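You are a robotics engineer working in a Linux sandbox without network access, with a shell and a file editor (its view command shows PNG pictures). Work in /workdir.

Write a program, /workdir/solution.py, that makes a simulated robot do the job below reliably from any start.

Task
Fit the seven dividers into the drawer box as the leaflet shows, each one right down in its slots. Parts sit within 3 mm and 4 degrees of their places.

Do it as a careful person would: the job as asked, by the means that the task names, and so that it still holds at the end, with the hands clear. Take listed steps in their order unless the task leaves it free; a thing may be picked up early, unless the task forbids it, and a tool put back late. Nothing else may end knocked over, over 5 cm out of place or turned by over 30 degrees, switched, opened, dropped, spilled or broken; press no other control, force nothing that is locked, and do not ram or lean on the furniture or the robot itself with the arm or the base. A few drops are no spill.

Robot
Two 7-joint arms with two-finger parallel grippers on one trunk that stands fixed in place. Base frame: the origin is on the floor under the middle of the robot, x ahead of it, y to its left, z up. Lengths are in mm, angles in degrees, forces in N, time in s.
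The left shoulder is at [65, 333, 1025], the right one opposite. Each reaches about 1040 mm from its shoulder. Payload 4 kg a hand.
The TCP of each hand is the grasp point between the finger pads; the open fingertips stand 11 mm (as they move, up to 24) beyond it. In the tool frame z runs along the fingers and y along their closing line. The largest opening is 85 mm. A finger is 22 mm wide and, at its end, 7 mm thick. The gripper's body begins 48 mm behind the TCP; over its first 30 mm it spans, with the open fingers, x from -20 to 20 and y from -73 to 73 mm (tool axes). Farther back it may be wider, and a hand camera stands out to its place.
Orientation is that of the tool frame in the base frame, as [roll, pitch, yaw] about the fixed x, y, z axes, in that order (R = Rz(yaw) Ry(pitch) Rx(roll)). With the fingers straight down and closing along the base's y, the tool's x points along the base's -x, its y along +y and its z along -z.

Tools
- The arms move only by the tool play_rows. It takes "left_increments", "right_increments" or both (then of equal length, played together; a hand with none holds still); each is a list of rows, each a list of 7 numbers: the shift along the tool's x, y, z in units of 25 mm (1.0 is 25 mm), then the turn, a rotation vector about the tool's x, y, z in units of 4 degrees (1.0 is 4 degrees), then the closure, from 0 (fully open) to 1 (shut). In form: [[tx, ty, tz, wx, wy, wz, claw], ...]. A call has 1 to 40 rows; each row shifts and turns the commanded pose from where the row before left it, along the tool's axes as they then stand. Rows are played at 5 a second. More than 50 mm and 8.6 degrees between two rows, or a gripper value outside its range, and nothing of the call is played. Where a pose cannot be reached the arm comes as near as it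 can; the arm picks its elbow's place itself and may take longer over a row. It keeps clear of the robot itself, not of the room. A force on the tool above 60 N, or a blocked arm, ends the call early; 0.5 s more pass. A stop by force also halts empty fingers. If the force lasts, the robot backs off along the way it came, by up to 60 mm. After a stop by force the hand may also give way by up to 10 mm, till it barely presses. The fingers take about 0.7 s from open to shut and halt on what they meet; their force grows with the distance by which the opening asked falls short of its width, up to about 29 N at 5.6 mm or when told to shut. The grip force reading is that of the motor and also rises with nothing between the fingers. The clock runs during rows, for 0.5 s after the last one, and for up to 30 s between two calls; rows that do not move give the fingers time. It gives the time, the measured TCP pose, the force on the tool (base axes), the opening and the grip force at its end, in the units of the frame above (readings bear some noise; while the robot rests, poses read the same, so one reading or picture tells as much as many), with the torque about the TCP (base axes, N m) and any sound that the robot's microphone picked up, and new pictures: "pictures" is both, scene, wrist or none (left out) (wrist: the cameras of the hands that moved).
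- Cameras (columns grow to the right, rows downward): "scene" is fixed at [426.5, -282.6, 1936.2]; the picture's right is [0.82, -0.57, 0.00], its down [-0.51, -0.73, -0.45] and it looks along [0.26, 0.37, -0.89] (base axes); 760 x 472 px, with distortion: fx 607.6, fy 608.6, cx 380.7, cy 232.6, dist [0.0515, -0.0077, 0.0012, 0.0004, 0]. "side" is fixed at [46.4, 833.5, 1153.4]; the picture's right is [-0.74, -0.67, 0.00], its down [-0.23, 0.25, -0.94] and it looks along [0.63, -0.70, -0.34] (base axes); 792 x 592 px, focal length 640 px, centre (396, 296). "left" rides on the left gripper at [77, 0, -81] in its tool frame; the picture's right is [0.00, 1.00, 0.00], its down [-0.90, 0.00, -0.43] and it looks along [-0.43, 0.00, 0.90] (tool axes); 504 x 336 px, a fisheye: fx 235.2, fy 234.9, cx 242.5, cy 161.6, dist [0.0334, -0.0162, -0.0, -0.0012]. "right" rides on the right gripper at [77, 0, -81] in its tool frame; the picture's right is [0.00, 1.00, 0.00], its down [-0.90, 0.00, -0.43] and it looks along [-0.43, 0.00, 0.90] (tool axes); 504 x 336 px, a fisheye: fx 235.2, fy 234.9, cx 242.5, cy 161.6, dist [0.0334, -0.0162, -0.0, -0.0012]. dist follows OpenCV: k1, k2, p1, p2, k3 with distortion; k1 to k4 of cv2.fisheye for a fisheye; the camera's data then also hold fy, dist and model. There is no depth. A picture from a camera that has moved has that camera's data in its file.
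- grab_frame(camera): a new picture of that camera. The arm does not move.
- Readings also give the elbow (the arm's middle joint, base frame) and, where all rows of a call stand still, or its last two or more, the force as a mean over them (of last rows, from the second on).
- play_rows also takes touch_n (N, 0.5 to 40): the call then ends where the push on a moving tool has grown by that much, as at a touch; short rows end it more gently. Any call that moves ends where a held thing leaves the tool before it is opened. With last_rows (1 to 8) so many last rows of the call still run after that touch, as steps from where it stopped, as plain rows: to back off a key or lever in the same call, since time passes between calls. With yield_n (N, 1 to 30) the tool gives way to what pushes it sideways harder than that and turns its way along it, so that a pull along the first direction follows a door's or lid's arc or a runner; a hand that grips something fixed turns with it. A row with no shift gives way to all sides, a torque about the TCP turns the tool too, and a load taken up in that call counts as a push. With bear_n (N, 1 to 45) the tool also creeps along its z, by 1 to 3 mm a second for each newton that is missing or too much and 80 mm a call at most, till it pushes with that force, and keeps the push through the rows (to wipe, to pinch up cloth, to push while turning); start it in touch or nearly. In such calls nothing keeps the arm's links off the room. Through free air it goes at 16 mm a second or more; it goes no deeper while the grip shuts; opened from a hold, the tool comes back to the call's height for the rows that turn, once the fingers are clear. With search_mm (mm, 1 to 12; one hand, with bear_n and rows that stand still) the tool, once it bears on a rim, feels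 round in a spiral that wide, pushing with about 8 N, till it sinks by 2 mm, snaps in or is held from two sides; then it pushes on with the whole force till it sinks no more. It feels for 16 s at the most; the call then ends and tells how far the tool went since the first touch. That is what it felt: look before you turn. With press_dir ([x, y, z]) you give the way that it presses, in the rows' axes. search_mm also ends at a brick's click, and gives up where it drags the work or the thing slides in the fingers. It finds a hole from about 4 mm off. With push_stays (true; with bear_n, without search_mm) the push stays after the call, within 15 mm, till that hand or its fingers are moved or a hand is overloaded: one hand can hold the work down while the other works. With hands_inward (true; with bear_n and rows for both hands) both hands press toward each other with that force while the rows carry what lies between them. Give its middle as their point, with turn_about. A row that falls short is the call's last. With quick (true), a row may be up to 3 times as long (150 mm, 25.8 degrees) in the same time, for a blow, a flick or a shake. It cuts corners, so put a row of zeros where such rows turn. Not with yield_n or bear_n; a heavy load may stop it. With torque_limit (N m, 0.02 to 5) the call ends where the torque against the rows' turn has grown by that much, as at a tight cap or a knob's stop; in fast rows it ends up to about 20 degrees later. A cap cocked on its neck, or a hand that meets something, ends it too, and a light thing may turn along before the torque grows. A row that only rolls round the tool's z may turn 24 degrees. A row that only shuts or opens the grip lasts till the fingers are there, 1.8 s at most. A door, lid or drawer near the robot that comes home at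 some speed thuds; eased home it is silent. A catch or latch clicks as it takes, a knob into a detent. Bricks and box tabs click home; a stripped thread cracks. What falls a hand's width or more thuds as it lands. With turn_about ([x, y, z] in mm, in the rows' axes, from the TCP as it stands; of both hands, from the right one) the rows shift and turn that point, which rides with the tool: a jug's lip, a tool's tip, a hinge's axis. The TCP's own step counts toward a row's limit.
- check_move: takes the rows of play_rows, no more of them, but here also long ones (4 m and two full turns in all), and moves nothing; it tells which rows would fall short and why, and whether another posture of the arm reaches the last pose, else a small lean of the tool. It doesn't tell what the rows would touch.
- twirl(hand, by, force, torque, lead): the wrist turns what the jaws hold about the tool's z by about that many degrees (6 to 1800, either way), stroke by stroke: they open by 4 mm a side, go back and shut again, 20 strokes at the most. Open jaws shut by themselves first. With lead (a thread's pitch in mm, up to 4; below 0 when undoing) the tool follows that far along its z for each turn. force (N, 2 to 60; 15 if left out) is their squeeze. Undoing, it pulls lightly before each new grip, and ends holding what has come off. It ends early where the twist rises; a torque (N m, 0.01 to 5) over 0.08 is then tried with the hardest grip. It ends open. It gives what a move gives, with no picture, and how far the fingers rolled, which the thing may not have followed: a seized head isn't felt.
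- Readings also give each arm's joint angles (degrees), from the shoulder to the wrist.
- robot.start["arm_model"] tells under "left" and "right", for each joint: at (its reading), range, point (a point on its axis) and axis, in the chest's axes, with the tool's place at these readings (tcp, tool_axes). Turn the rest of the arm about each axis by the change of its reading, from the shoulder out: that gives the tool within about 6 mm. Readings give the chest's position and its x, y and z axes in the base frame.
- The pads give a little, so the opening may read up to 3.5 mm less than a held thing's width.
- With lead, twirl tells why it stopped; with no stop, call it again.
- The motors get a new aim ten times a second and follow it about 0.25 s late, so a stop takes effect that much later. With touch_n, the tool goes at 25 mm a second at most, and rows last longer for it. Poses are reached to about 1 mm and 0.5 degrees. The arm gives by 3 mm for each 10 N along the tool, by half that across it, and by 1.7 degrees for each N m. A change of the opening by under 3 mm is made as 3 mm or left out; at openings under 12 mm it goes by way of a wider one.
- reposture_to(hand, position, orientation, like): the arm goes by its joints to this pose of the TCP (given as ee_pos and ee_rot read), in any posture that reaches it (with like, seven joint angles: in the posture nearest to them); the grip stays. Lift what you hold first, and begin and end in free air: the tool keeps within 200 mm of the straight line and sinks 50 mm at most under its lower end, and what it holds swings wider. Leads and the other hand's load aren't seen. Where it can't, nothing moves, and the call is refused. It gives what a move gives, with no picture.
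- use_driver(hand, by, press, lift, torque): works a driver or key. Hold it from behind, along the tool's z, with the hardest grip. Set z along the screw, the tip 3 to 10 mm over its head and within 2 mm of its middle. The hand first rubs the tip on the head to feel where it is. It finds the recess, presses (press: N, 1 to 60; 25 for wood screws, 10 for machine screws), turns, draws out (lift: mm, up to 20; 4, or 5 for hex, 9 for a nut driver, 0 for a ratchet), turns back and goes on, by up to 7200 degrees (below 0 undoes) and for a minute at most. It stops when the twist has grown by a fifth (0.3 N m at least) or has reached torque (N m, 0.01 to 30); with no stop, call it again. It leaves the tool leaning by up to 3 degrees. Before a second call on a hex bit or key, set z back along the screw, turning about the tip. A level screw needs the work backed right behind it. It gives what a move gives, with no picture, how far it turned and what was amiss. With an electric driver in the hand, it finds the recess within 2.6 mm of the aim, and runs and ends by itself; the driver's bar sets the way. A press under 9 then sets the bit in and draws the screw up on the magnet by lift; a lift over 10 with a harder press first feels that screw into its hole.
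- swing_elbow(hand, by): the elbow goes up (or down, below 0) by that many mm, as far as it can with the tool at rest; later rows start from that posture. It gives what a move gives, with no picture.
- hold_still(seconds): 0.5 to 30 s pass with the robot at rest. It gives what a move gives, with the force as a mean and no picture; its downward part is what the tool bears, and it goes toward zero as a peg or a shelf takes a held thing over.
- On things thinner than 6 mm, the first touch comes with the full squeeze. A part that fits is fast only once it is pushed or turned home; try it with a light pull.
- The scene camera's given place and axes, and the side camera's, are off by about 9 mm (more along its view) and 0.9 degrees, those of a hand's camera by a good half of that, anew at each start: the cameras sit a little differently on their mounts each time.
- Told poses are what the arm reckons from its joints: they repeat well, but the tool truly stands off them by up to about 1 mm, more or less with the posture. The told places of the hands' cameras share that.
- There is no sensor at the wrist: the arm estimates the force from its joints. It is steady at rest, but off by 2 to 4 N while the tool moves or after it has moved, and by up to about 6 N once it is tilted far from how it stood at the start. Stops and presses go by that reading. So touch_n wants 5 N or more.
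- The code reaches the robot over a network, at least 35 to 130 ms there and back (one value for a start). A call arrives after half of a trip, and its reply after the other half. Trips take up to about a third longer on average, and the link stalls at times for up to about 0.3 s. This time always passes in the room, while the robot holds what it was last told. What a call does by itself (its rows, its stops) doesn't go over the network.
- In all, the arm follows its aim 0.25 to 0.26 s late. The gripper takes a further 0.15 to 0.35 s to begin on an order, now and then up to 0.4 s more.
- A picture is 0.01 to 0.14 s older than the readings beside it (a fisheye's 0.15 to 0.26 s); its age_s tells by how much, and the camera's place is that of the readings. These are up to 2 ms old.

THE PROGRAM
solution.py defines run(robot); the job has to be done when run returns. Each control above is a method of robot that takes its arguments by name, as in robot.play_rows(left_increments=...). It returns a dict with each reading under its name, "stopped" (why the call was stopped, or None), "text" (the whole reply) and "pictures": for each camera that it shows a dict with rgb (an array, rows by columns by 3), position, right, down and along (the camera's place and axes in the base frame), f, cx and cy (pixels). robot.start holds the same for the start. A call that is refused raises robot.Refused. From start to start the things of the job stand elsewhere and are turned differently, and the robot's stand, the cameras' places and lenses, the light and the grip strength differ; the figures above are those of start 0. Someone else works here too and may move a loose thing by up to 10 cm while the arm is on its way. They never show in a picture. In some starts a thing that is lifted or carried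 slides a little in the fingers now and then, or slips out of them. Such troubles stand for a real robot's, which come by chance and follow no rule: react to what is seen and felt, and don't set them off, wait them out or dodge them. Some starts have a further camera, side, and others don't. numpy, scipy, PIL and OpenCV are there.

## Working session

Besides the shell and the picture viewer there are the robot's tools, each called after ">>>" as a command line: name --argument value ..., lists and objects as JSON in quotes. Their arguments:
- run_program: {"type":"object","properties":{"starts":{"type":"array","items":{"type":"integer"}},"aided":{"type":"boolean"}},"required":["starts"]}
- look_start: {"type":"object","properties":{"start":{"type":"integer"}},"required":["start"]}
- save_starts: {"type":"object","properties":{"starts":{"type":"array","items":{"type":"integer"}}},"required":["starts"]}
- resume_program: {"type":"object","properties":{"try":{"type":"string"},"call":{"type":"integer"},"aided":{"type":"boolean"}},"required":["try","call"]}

Start 0 reads:
t: 0.0
left_ee_pos: [443.2, 314.7, 1076.9]
left_ee_rot: [-180.0, 0.1, 180.0]
left_contact_force: [0.0, 0.0, 0.0]
left_wrist_torque: [-0.01, -0.01, 0.01]
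left_gripper_width: 85.2
left_gripper_force: 0.1
left_joint angles: [59.5, 22.6, 82.7, 91.3, -22.5, 85.8, -155.7]
left_elbow: [154.1, 191.1, 1410.9]
right_ee_pos: [464.8, -579.2, 1038.5]
right_ee_rot: [180.0, 0.0, -180.0]
right_contact_force: [-0.1, 0.0, 0.0]
right_wrist_torque: [0.0, -0.02, 0.0]
right_gripper_width: 85.2
right_gripper_force: 0.0
right_joint angles: [-8.5, 25.6, 36.8, 79.1, -15.2, 80.3, -134.8]
right_elbow: [242.1, -363.9, 1403.0]
chest position: [0.1, -0.0, 1024.7]
chest axes: [[1.0, 0.0, 0.0], [0.0, 1.0, 0.0], [0.0, 0.0, 1.0]]
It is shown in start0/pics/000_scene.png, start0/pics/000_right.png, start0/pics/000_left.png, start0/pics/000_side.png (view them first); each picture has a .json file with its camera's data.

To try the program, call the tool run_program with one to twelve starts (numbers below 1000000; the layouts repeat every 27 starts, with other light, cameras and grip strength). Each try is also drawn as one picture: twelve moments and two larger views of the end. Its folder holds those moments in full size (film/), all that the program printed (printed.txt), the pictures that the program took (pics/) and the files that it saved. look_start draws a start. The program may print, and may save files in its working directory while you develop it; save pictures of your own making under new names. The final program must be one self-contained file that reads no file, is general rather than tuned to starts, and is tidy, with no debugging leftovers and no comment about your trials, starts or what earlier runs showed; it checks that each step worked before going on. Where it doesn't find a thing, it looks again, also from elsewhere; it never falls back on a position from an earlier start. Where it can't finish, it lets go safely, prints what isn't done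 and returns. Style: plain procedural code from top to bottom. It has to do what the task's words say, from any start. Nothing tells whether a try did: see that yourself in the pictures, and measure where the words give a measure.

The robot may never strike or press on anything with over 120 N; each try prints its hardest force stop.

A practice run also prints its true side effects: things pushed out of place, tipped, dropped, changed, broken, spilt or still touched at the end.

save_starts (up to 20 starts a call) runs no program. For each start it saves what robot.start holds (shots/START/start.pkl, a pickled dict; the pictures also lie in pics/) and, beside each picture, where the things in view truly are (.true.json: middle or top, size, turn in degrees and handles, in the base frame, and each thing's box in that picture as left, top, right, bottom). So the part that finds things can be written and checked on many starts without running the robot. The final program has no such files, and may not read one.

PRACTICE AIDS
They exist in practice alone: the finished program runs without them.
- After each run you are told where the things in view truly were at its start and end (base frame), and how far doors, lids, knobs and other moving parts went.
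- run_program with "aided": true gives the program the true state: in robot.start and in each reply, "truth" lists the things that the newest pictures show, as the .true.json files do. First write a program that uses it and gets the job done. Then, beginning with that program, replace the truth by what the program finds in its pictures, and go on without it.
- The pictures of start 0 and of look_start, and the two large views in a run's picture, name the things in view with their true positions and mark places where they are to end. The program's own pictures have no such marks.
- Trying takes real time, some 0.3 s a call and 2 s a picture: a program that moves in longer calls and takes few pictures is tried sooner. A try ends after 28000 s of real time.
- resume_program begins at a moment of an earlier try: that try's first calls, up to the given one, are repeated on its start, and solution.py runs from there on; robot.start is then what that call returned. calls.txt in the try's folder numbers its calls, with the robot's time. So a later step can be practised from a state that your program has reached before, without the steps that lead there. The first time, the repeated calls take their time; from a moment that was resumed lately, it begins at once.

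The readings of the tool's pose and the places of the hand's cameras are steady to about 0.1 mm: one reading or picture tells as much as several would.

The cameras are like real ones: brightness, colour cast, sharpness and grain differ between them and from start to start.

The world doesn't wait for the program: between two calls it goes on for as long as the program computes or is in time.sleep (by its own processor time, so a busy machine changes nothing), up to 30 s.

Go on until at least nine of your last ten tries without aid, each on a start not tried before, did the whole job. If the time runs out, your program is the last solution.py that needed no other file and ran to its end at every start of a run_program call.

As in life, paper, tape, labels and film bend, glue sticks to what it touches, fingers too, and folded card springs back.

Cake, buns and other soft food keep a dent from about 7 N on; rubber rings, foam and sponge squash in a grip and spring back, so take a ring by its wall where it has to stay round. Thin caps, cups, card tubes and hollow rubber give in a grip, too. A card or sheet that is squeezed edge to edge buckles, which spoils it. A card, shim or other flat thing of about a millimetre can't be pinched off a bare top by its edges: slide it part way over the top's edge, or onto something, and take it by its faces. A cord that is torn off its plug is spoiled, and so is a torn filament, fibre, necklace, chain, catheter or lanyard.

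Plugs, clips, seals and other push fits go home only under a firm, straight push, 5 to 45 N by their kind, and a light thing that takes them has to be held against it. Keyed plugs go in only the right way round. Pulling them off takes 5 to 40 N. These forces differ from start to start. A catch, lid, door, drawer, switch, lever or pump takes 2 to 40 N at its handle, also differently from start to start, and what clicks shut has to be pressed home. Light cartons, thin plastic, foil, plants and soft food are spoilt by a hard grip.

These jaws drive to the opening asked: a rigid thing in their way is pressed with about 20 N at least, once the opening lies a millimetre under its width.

```bash
cd /workdir; ls -laR . | head -50; cat start0/pics/*.json; nproc; free -g; python3 -c "import cv2, numpy, scipy, sys; print(cv2.__version__, numpy.__version__, scipy.__version__, sys.version)"
```

```text
.:
total 16
drwxr-xr-x  4 agent agent 4096 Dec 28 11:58 .
drwxr-xr-x 22 root  root  4096 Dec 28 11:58 ..
drwxr-xr-x  2 agent agent 4096 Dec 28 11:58 pics
drwxr-xr-x  3 agent agent 4096 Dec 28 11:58 start0

./pics:
total 8
drwxr-xr-x 2 agent agent 4096 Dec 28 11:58 .
drwxr-xr-x 4 agent agent 4096 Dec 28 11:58 ..

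./start0:
total 12
drwxr-xr-x 3 agent agent 4096 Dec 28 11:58 .
drwxr-xr-x 4 agent agent 4096 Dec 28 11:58 ..
drwxr-xr-x 2 agent agent 4096 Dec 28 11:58 pics

./start0/pics:
total 1744
drwxr-xr-x 2 agent agent   4096 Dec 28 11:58 .
drwxr-xr-x 3 agent agent   4096 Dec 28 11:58 ..
-rw-r--r-- 1 agent agent    267 Jan  1  1970 000_left.json
-rw-r--r-- 1 agent agent 275836 Jan  1  1970 000_left.png
-rw-r--r-- 1 agent agent    268 Jan  1  1970 000_right.json
-rw-r--r-- 1 agent agent 264829 Jan  1  1970 000_right.png
-rw-r--r-- 1 agent agent    271 Jan  1  1970 000_scene.json
-rw-r--r-- 1 agent agent 515096 Jan  1  1970 000_scene.png
-rw-r--r-- 1 agent agent    196 Jan  1  1970 000_side.json
-rw-r--r-- 1 agent agent 697199 Jan  1  1970 000_side.png
{"position": [366.7, 314.1, 1158.2], "right": [0.0016, 1.0, 0.0015], "down": [0.9016, -0.002, 0.4326], "along": [0.4326, 0.0006, -0.9016], "f": 235.2, "cx": 242.5, "cy": 161.6, "fy": 234.9, "dist": [0.0334, -0.0162, -0.0, -0.0012], "model": "fisheye", "age_s": 0.253}{"position": [387.9, -579.0, 1119.3], "right": [0.0008, 1.0, -0.0], "down": [0.9025, -0.0006, 0.4309], "along": [0.4309, -0.0004, -0.9025], "f": 235.2, "cx": 242.5, "cy": 161.6, "fy": 234.9, "dist": [0.0334, -0.0162, -0.0, -0.0012], "model": "fisheye", "age_s": 0.214}{"position": [426.5, -282.6, 1936.2], "right": [0.8214, -0.5703, 0.0], "down": [-0.5093, -0.7335, -0.45], "along": [0.2567, 0.3697, -0.893], "f": 607.6, "cx": 380.7, "cy": 232.6, "fy": 608.6, "dist": [0.0515, -0.0077, 0.0012, 0.0004, 0], "model": "radial", "age_s": 0.03}{"position": [46.4, 833.5, 1153.4], "right": [-0.7388, -0.6739, 0.0], "down": [-0.2273, 0.2492, -0.9414], "along": [0.6344, -0.6955, -0.3373], "f": 640.4, "cx": 396.0, "cy": 296.0, "age_s": 0.043}2
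               total        used        free      shared  buff/cache   available
Mem:               3           0           3           0           0           3
Swap:              0           0           0
4.12.0 2.3.5 1.16.1 3.13.15 (main, Aug  5 2026, 12:25:43) [GCC 15.3.0]
```

View /workdir/start0/pics/000_scene.png

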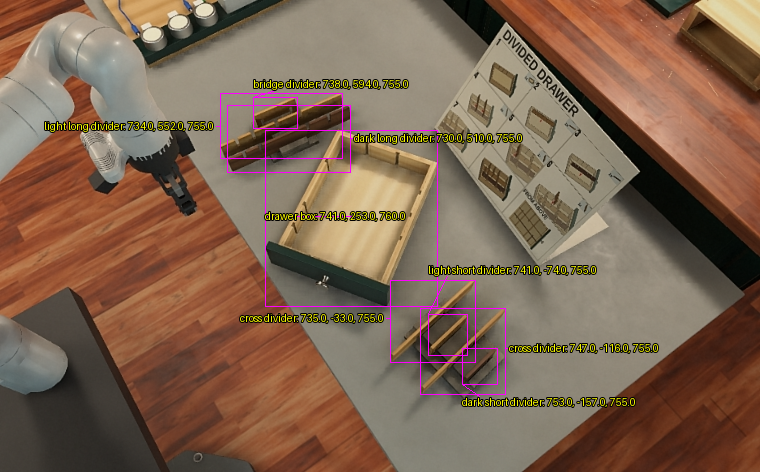

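View /workdir/start0/pics/000_right.png

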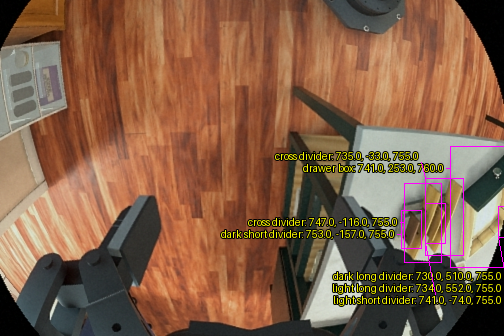

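View /workdir/start0/pics/000_left.png

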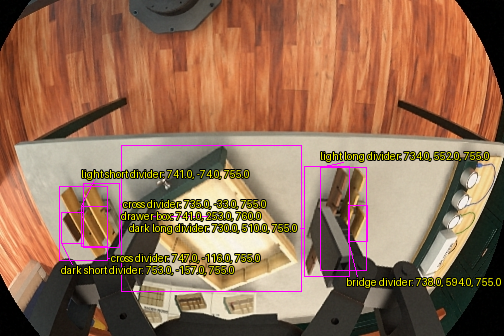

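View /workdir/start0/pics/000_side.png

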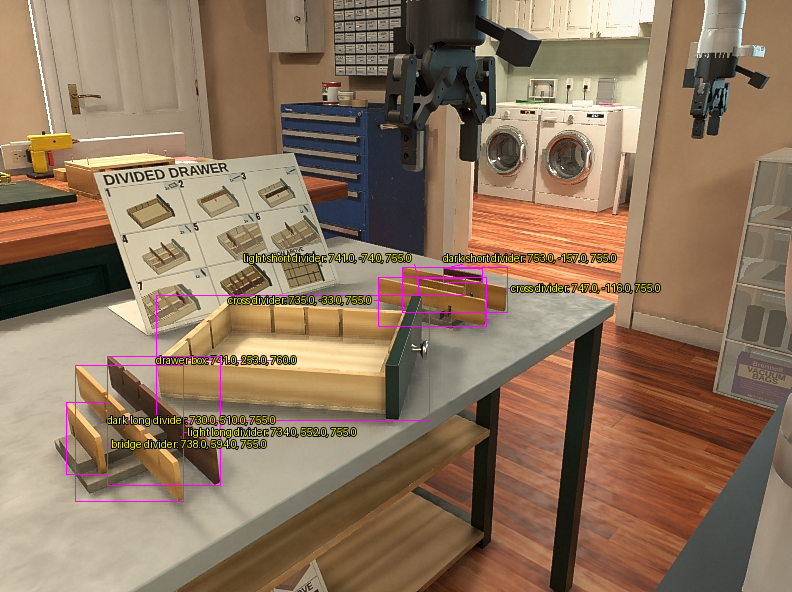

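>>> save_starts --starts '[0,1,2,3,4,5,6,7,8,9,10,11,12,13,14,15,16,17,18,19]'

```text
shots/0: start.pkl, pics/000_scene.true.json, pics/000_right.true.json, pics/000_left.true.json, pics/000_side.true.json
shots/1: start.pkl, pics/000_scene.true.json, pics/000_right.true.json, pics/000_left.true.json, pics/000_side.true.json
shots/2: start.pkl, pics/000_scene.true.json, pics/000_right.true.json, pics/000_left.true.json, pics/000_side.true.json
shots/3: start.pkl, pics/000_scene.true.json, pics/000_right.true.json, pics/000_left.true.json, pics/000_side.true.json
shots/4: start.pkl, pics/000_scene.true.json, pics/000_right.true.json, pics/000_left.true.json, pics/000_side.true.json
shots/5: start.pkl, pics/000_scene.true.json, pics/000_right.true.json, pics/000_left.true.json, pics/000_side.true.json
shots/6: start.pkl, pics/000_scene.true.json, pics/000_right.true.json, pics/000_left.true.json, pics/000_side.true.json
shots/7: start.pkl, pics/000_scene.true.json, pics/000_right.true.json, pics/000_left.true.json, pics/000_side.true.json
shots/8: start.pkl, pics/000_scene.true.json, pics/000_right.true.json, pics/000_left.true.json, pics/000_side.true.json
shots/9: start.pkl, pics/000_scene.true.json, pics/000_right.true.json, pics/000_left.true.json, pics/000_side.true.json
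shots/10: start.pkl, pics/000_scene.true.json, pics/000_right.true.json, pics/000_left.true.json, pics/000_side.true.json
shots/11: start.pkl, pics/000_scene.true.json, pics/000_right.true.json, pics/000_left.true.json, pics/000_side.true.json
shots/12: start.pkl, pics/000_scene.true.json, pics/000_right.true.json, pics/000_left.true.json, pics/000_side.true.json
shots/13: start.pkl, pics/000_scene.true.json, pics/000_right.true.json, pics/000_left.true.json, pics/000_side.true.json
shots/14: start.pkl, pics/000_scene.true.json, pics/000_right.true.json, pics/000_left.true.json, pics/000_side.true.json
shots/15: start.pkl, pics/000_scene.true.json, pics/000_right.true.json, pics/000_left.true.json, pics/000_side.true.json
shots/16: start.pkl, pics/000_scene.true.json, pics/000_right.true.json, pics/000_left.true.json, pics/000_side.true.json
shots/17: start.pkl, pics/000_scene.true.json, pics/000_right.true.json, pics/000_left.true.json, pics/000_side.true.json
shots/18: start.pkl, pics/000_scene.true.json, pics/000_right.true.json, pics/000_left.true.json, pics/000_side.true.json
shots/19: start.pkl, pics/000_scene.true.json, pics/000_right.true.json, pics/000_left.true.json, pics/000_side.true.json
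```

```bash
cd /workdir; ls shots/0 shots/0/pics; cat shots/0/pics/000_scene.true.json; echo; python3 -c "
import pickle
s=pickle.load(open('shots/0/start.pkl','rb'))
for k,v in s.items():
    if k=='pictures':
        for c,p in v.items(): print(c,{a:(b.shape if hasattr(b,'shape') and b.ndim==3 else b) for a,b in p.items()})
    else: print(k,':',v)
"
```

```text
shots/0:
pics
start.pkl

shots/0/pics:
000_left.json
000_left.png
000_left.true.json
000_right.json
000_right.png
000_right.true.json
000_scene.json
000_scene.png
000_scene.true.json
000_side.json
000_side.png
000_side.true.json
{"time_s": 0.0, "things": [{"name": "drawer box", "centre": [741.0, 253.0, 760.0], "size": [366.0, 270.0, 80.0], "yaw": -147.0, "tilt": 0, "foot_top_z": [720.0, 800.0], "box": [265, 130, 437, 306]}, {"name": "dark long divider", "centre": [730.0, 510.0, 755.0], "size": [309.0, 6.0, 47.0], "yaw": -6.0, "tilt": 0, "foot_top_z": [732.0, 779.0], "box": [227, 105, 350, 172]}, {"name": "light long divider", "centre": [734.0, 552.0, 755.0], "size": [309.0, 6.0, 47.0], "yaw": -6.0, "tilt": 0, "foot_top_z": [732.0, 779.0], "box": [220, 93, 342, 158]}, {"name": "cross divider", "centre": [735.0, -33.0, 755.0], "size": [229.0, 6.0, 47.0], "yaw": 8.0, "tilt": 0, "foot_top_z": [732.0, 779.0], "box": [390, 280, 475, 362]}, {"name": "cross divider", "centre": [747.0, -116.0, 755.0], "size": [229.0, 6.0, 47.0], "yaw": 8.0, "tilt": 0, "foot_top_z": [732.0, 779.0], "box": [420, 308, 505, 394]}, {"name": "bridge divider", "centre": [738.0, 594.0, 755.0], "size": [105.0, 6.0, 47.0], "yaw": -6.0, "tilt": 0, "foot_top_z": [732.0, 779.0], "box": [253, 97, 297, 128]}, {"name": "dark short divider", "centre": [753.0, -157.0, 755.0], "size": [84.0, 6.0, 47.0], "yaw": 8.0, "tilt": 0, "foot_top_z": [732.0, 779.0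], "box": [462, 348, 497, 384]}, {"name": "light short divider", "centre": [741.0, -74.0, 755.0], "size": [99.0, 6.0, 47.0], "yaw": 8.0, "tilt": 0, "foot_top_z": [732.0, 779.0], "box": [428, 314, 467, 355]}]}
stopped : None
text : t: 0.0
left_ee_pos: [443.2, 314.7, 1076.9]
left_ee_rot: [-180.0, 0.1, 180.0]
left_contact_force: [0.0, 0.0, 0.0]
left_wrist_torque: [-0.01, -0.01, 0.01]
left_gripper_width: 85.2
left_gripper_force: 0.1
left_joint angles: [59.5, 22.6, 82.7, 91.3, -22.5, 85.8, -155.7]
left_elbow: [154.1, 191.1, 1410.9]
right_ee_pos: [464.8, -579.2, 1038.5]
right_ee_rot: [180.0, 0.0, -180.0]
right_contact_force: [-0.1, 0.0, 0.0]
right_wrist_torque: [0.0, -0.02, 0.0]
right_gripper_width: 85.2
right_gripper_force: 0.0
right_joint angles: [-8.5, 25.6, 36.8, 79.1, -15.2, 80.3, -134.8]
right_elbow: [242.1, -363.9, 1403.0]
chest position: [0.1, -0.0, 1024.7]
chest axes: [[1.0, 0.0, 0.0], [0.0, 1.0, 0.0], [0.0, 0.0, 1.0]]
t : 0.0
left_ee_pos : [443.2, 314.7, 1076.9]
left_ee_rot : [-180.0, 0.1, 180.0]
left_contact_force : [0.0, 0.0, 0.0]
left_wrist_torque : [-0.01, -0.01, 0.01]
left_gripper_width : 85.2
left_gripper_force : 0.1
left_joint angles : [59.5, 22.6, 82.7, 91.3, -22.5, 85.8, -155.7]
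left_elbow : [154.1, 191.1, 1410.9]
right_ee_pos : [464.8, -579.2, 1038.5]
right_ee_rot : [180.0, 0.0, -180.0]
right_contact_force : [-0.1, 0.0, 0.0]
right_wrist_torque : [0.0, -0.02, 0.0]
right_gripper_width : 85.2
right_gripper_force : 0.0
right_joint angles : [-8.5, 25.6, 36.8, 79.1, -15.2, 80.3, -134.8]
right_elbow : [242.1, -363.9, 1403.0]
chest position : [0.1, -0.0, 1024.7]
chest axes : [[1.0, 0.0, 0.0], [0.0, 1.0, 0.0], [0.0, 0.0, 1.0]]
scene {'position': array([ 426.5, -282.6, 1936.2]), 'right': array([ 0.8214, -0.5703,  0.    ]), 'down': array([-0.5093, -0.7335, -0.45  ]), 'along': array([ 0.2567,  0.3697, -0.893 ]), 'f': 607.6, 'cx': 380.7, 'cy': 232.6, 'fy': 608.6, 'dist': array([ 0.0515, -0.0077,  0.0012,  0.0004,  0.    ]), 'model': 'radial', 'age_s': 0.03, 'rgb': (472, 760, 3)}
right {'position': array([ 387.9, -579. , 1119.3]), 'right': array([ 8.e-04,  1.e+00, -0.e+00]), 'down': array([ 9.025e-01, -6.000e-04,  4.309e-01]), 'along': array([ 4.309e-01, -4.000e-04, -9.025e-01]), 'f': 235.2, 'cx': 242.5, 'cy': 161.6, 'fy': 234.9, 'dist': array([ 0.0334, -0.0162, -0.    , -0.0012]), 'model': 'fisheye', 'age_s': 0.214, 'rgb': (336, 504, 3)}
left {'position': array([ 366.7,  314.1, 1158.2]), 'right': array([0.0016, 1.    , 0.0015]), 'down': array([ 0.9016, -0.002 ,  0.4326]), 'along': array([ 4.326e-01,  6.000e-04, -9.016e-01]), 'f': 235.2, 'cx': 242.5, 'cy': 161.6, 'fy': 234.9, 'dist': array([ 0.0334, -0.0162, -0.    , -0.0012]), 'model': 'fisheye', 'age_s': 0.253, 'rgb': (336, 504, 3)}
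side {'position': array([  46.4,  833.5, 1153.4]), 'right': array([-0.7388, -0.6739,  0.    ]), 'down': array([-0.2273,  0.2492, -0.9414]), 'along': array([ 0.6344, -0.6955, -0.3373]), 'f': 640.4, 'cx': 396.0, 'cy': 296.0, 'age_s': 0.043, 'rgb': (592, 792, 3)}
arm_model : {'left': {'at': [59.48, 22.59, 82.69, 91.33, -22.48, 85.84, -155.7], 'range': [[-175.0, 175.0], [-126.0, 126.0], [-175.0, 175.0], [2.0, 145.0], [-175.0, 175.0], [-117.0, 117.0], [-175.0, 175.0]], 'point': [[60.0, 330.0, -128.4], [64.6, 332.7, 0.0], [111.2, 266.3, 194.2], [154.5, 191.3, 386.0], [346.3, 271.3, 369.0], [442.7, 314.6, 361.5], [443.1, 314.5, 194.1]], 'axis': [[0.0, 0.0, -1.0], [0.8614, 0.5079, 0.0], [0.1951, -0.3309, 0.9233], [-0.3555, 0.8535, 0.381], [0.9093, 0.4101, -0.0703], [-0.4111, 0.9116, -0.0003], [0.0022, 0.0006, -1.0]], 'slides': [False, False, False, False, False, False, False], 'tcp': [443.4, 314.6, 52.0], 'tool_axes': [[-1.0, 0.0005, -0.0022], [0.0005, 1.0, 0.0006], [0.0022, 0.0006, -1.0]]}, 'right': {'at': [-8.55, 25.57, 36.79, 79.09, -15.2, 80.27, -134.81], 'range': [[-175.0, 175.0], [-126.0, 126.0], [-175.0, 175.0], [2.0, 145.0], [-175.0, 175.0], [-117.0, 117.0], [-175.0, 175.0]], 'point': [[60.0, -330.0, -128.4], [59.2, -335.3, 0.0], [148.0, -355.1, 189.8], [242.0, -364.1, 377.9], [391.0, -505.3, 341.1], [464.7, -579.2, 323.2], [464.9, -579.1, 155.8]], 'axis': [[0.0, 0.0, 1.0], [0.1487, 0.9889, 0.0], [-0.4268, 0.0642, -0.9021], [0.6533, 0.7116, -0.2585], [-0.6948, 0.6992, 0.1686], [0.7093, 0.7049, 0.0], [-0.0003, 0.0002, 1.0]], 'slides': [False, False, False, False, False, False, False], 'tcp': [464.9, -579.2, 13.7], 'tool_axes': [[-1.0, -0.0001, -0.0003], [-0.0001, 1.0, -0.0002], [0.0003, -0.0002, -1.0]]}}
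```

>>> save_starts --starts '[20,21,22,23,24,25,26]'

```text
shots/20: start.pkl, pics/000_scene.true.json, pics/000_right.true.json, pics/000_left.true.json, pics/000_side.true.json
shots/21: start.pkl, pics/000_scene.true.json, pics/000_right.true.json, pics/000_left.true.json, pics/000_side.true.json
shots/22: start.pkl, pics/000_scene.true.json, pics/000_right.true.json, pics/000_left.true.json, pics/000_side.true.json
shots/23: start.pkl, pics/000_scene.true.json, pics/000_right.true.json, pics/000_left.true.json, pics/000_side.true.json
shots/24: start.pkl, pics/000_scene.true.json, pics/000_right.true.json, pics/000_left.true.json, pics/000_side.true.json
shots/25: start.pkl, pics/000_scene.true.json, pics/000_right.true.json, pics/000_left.true.json, pics/000_side.true.json
shots/26: start.pkl, pics/000_scene.true.json, pics/000_right.true.json, pics/000_left.true.json, pics/000_side.true.json
```

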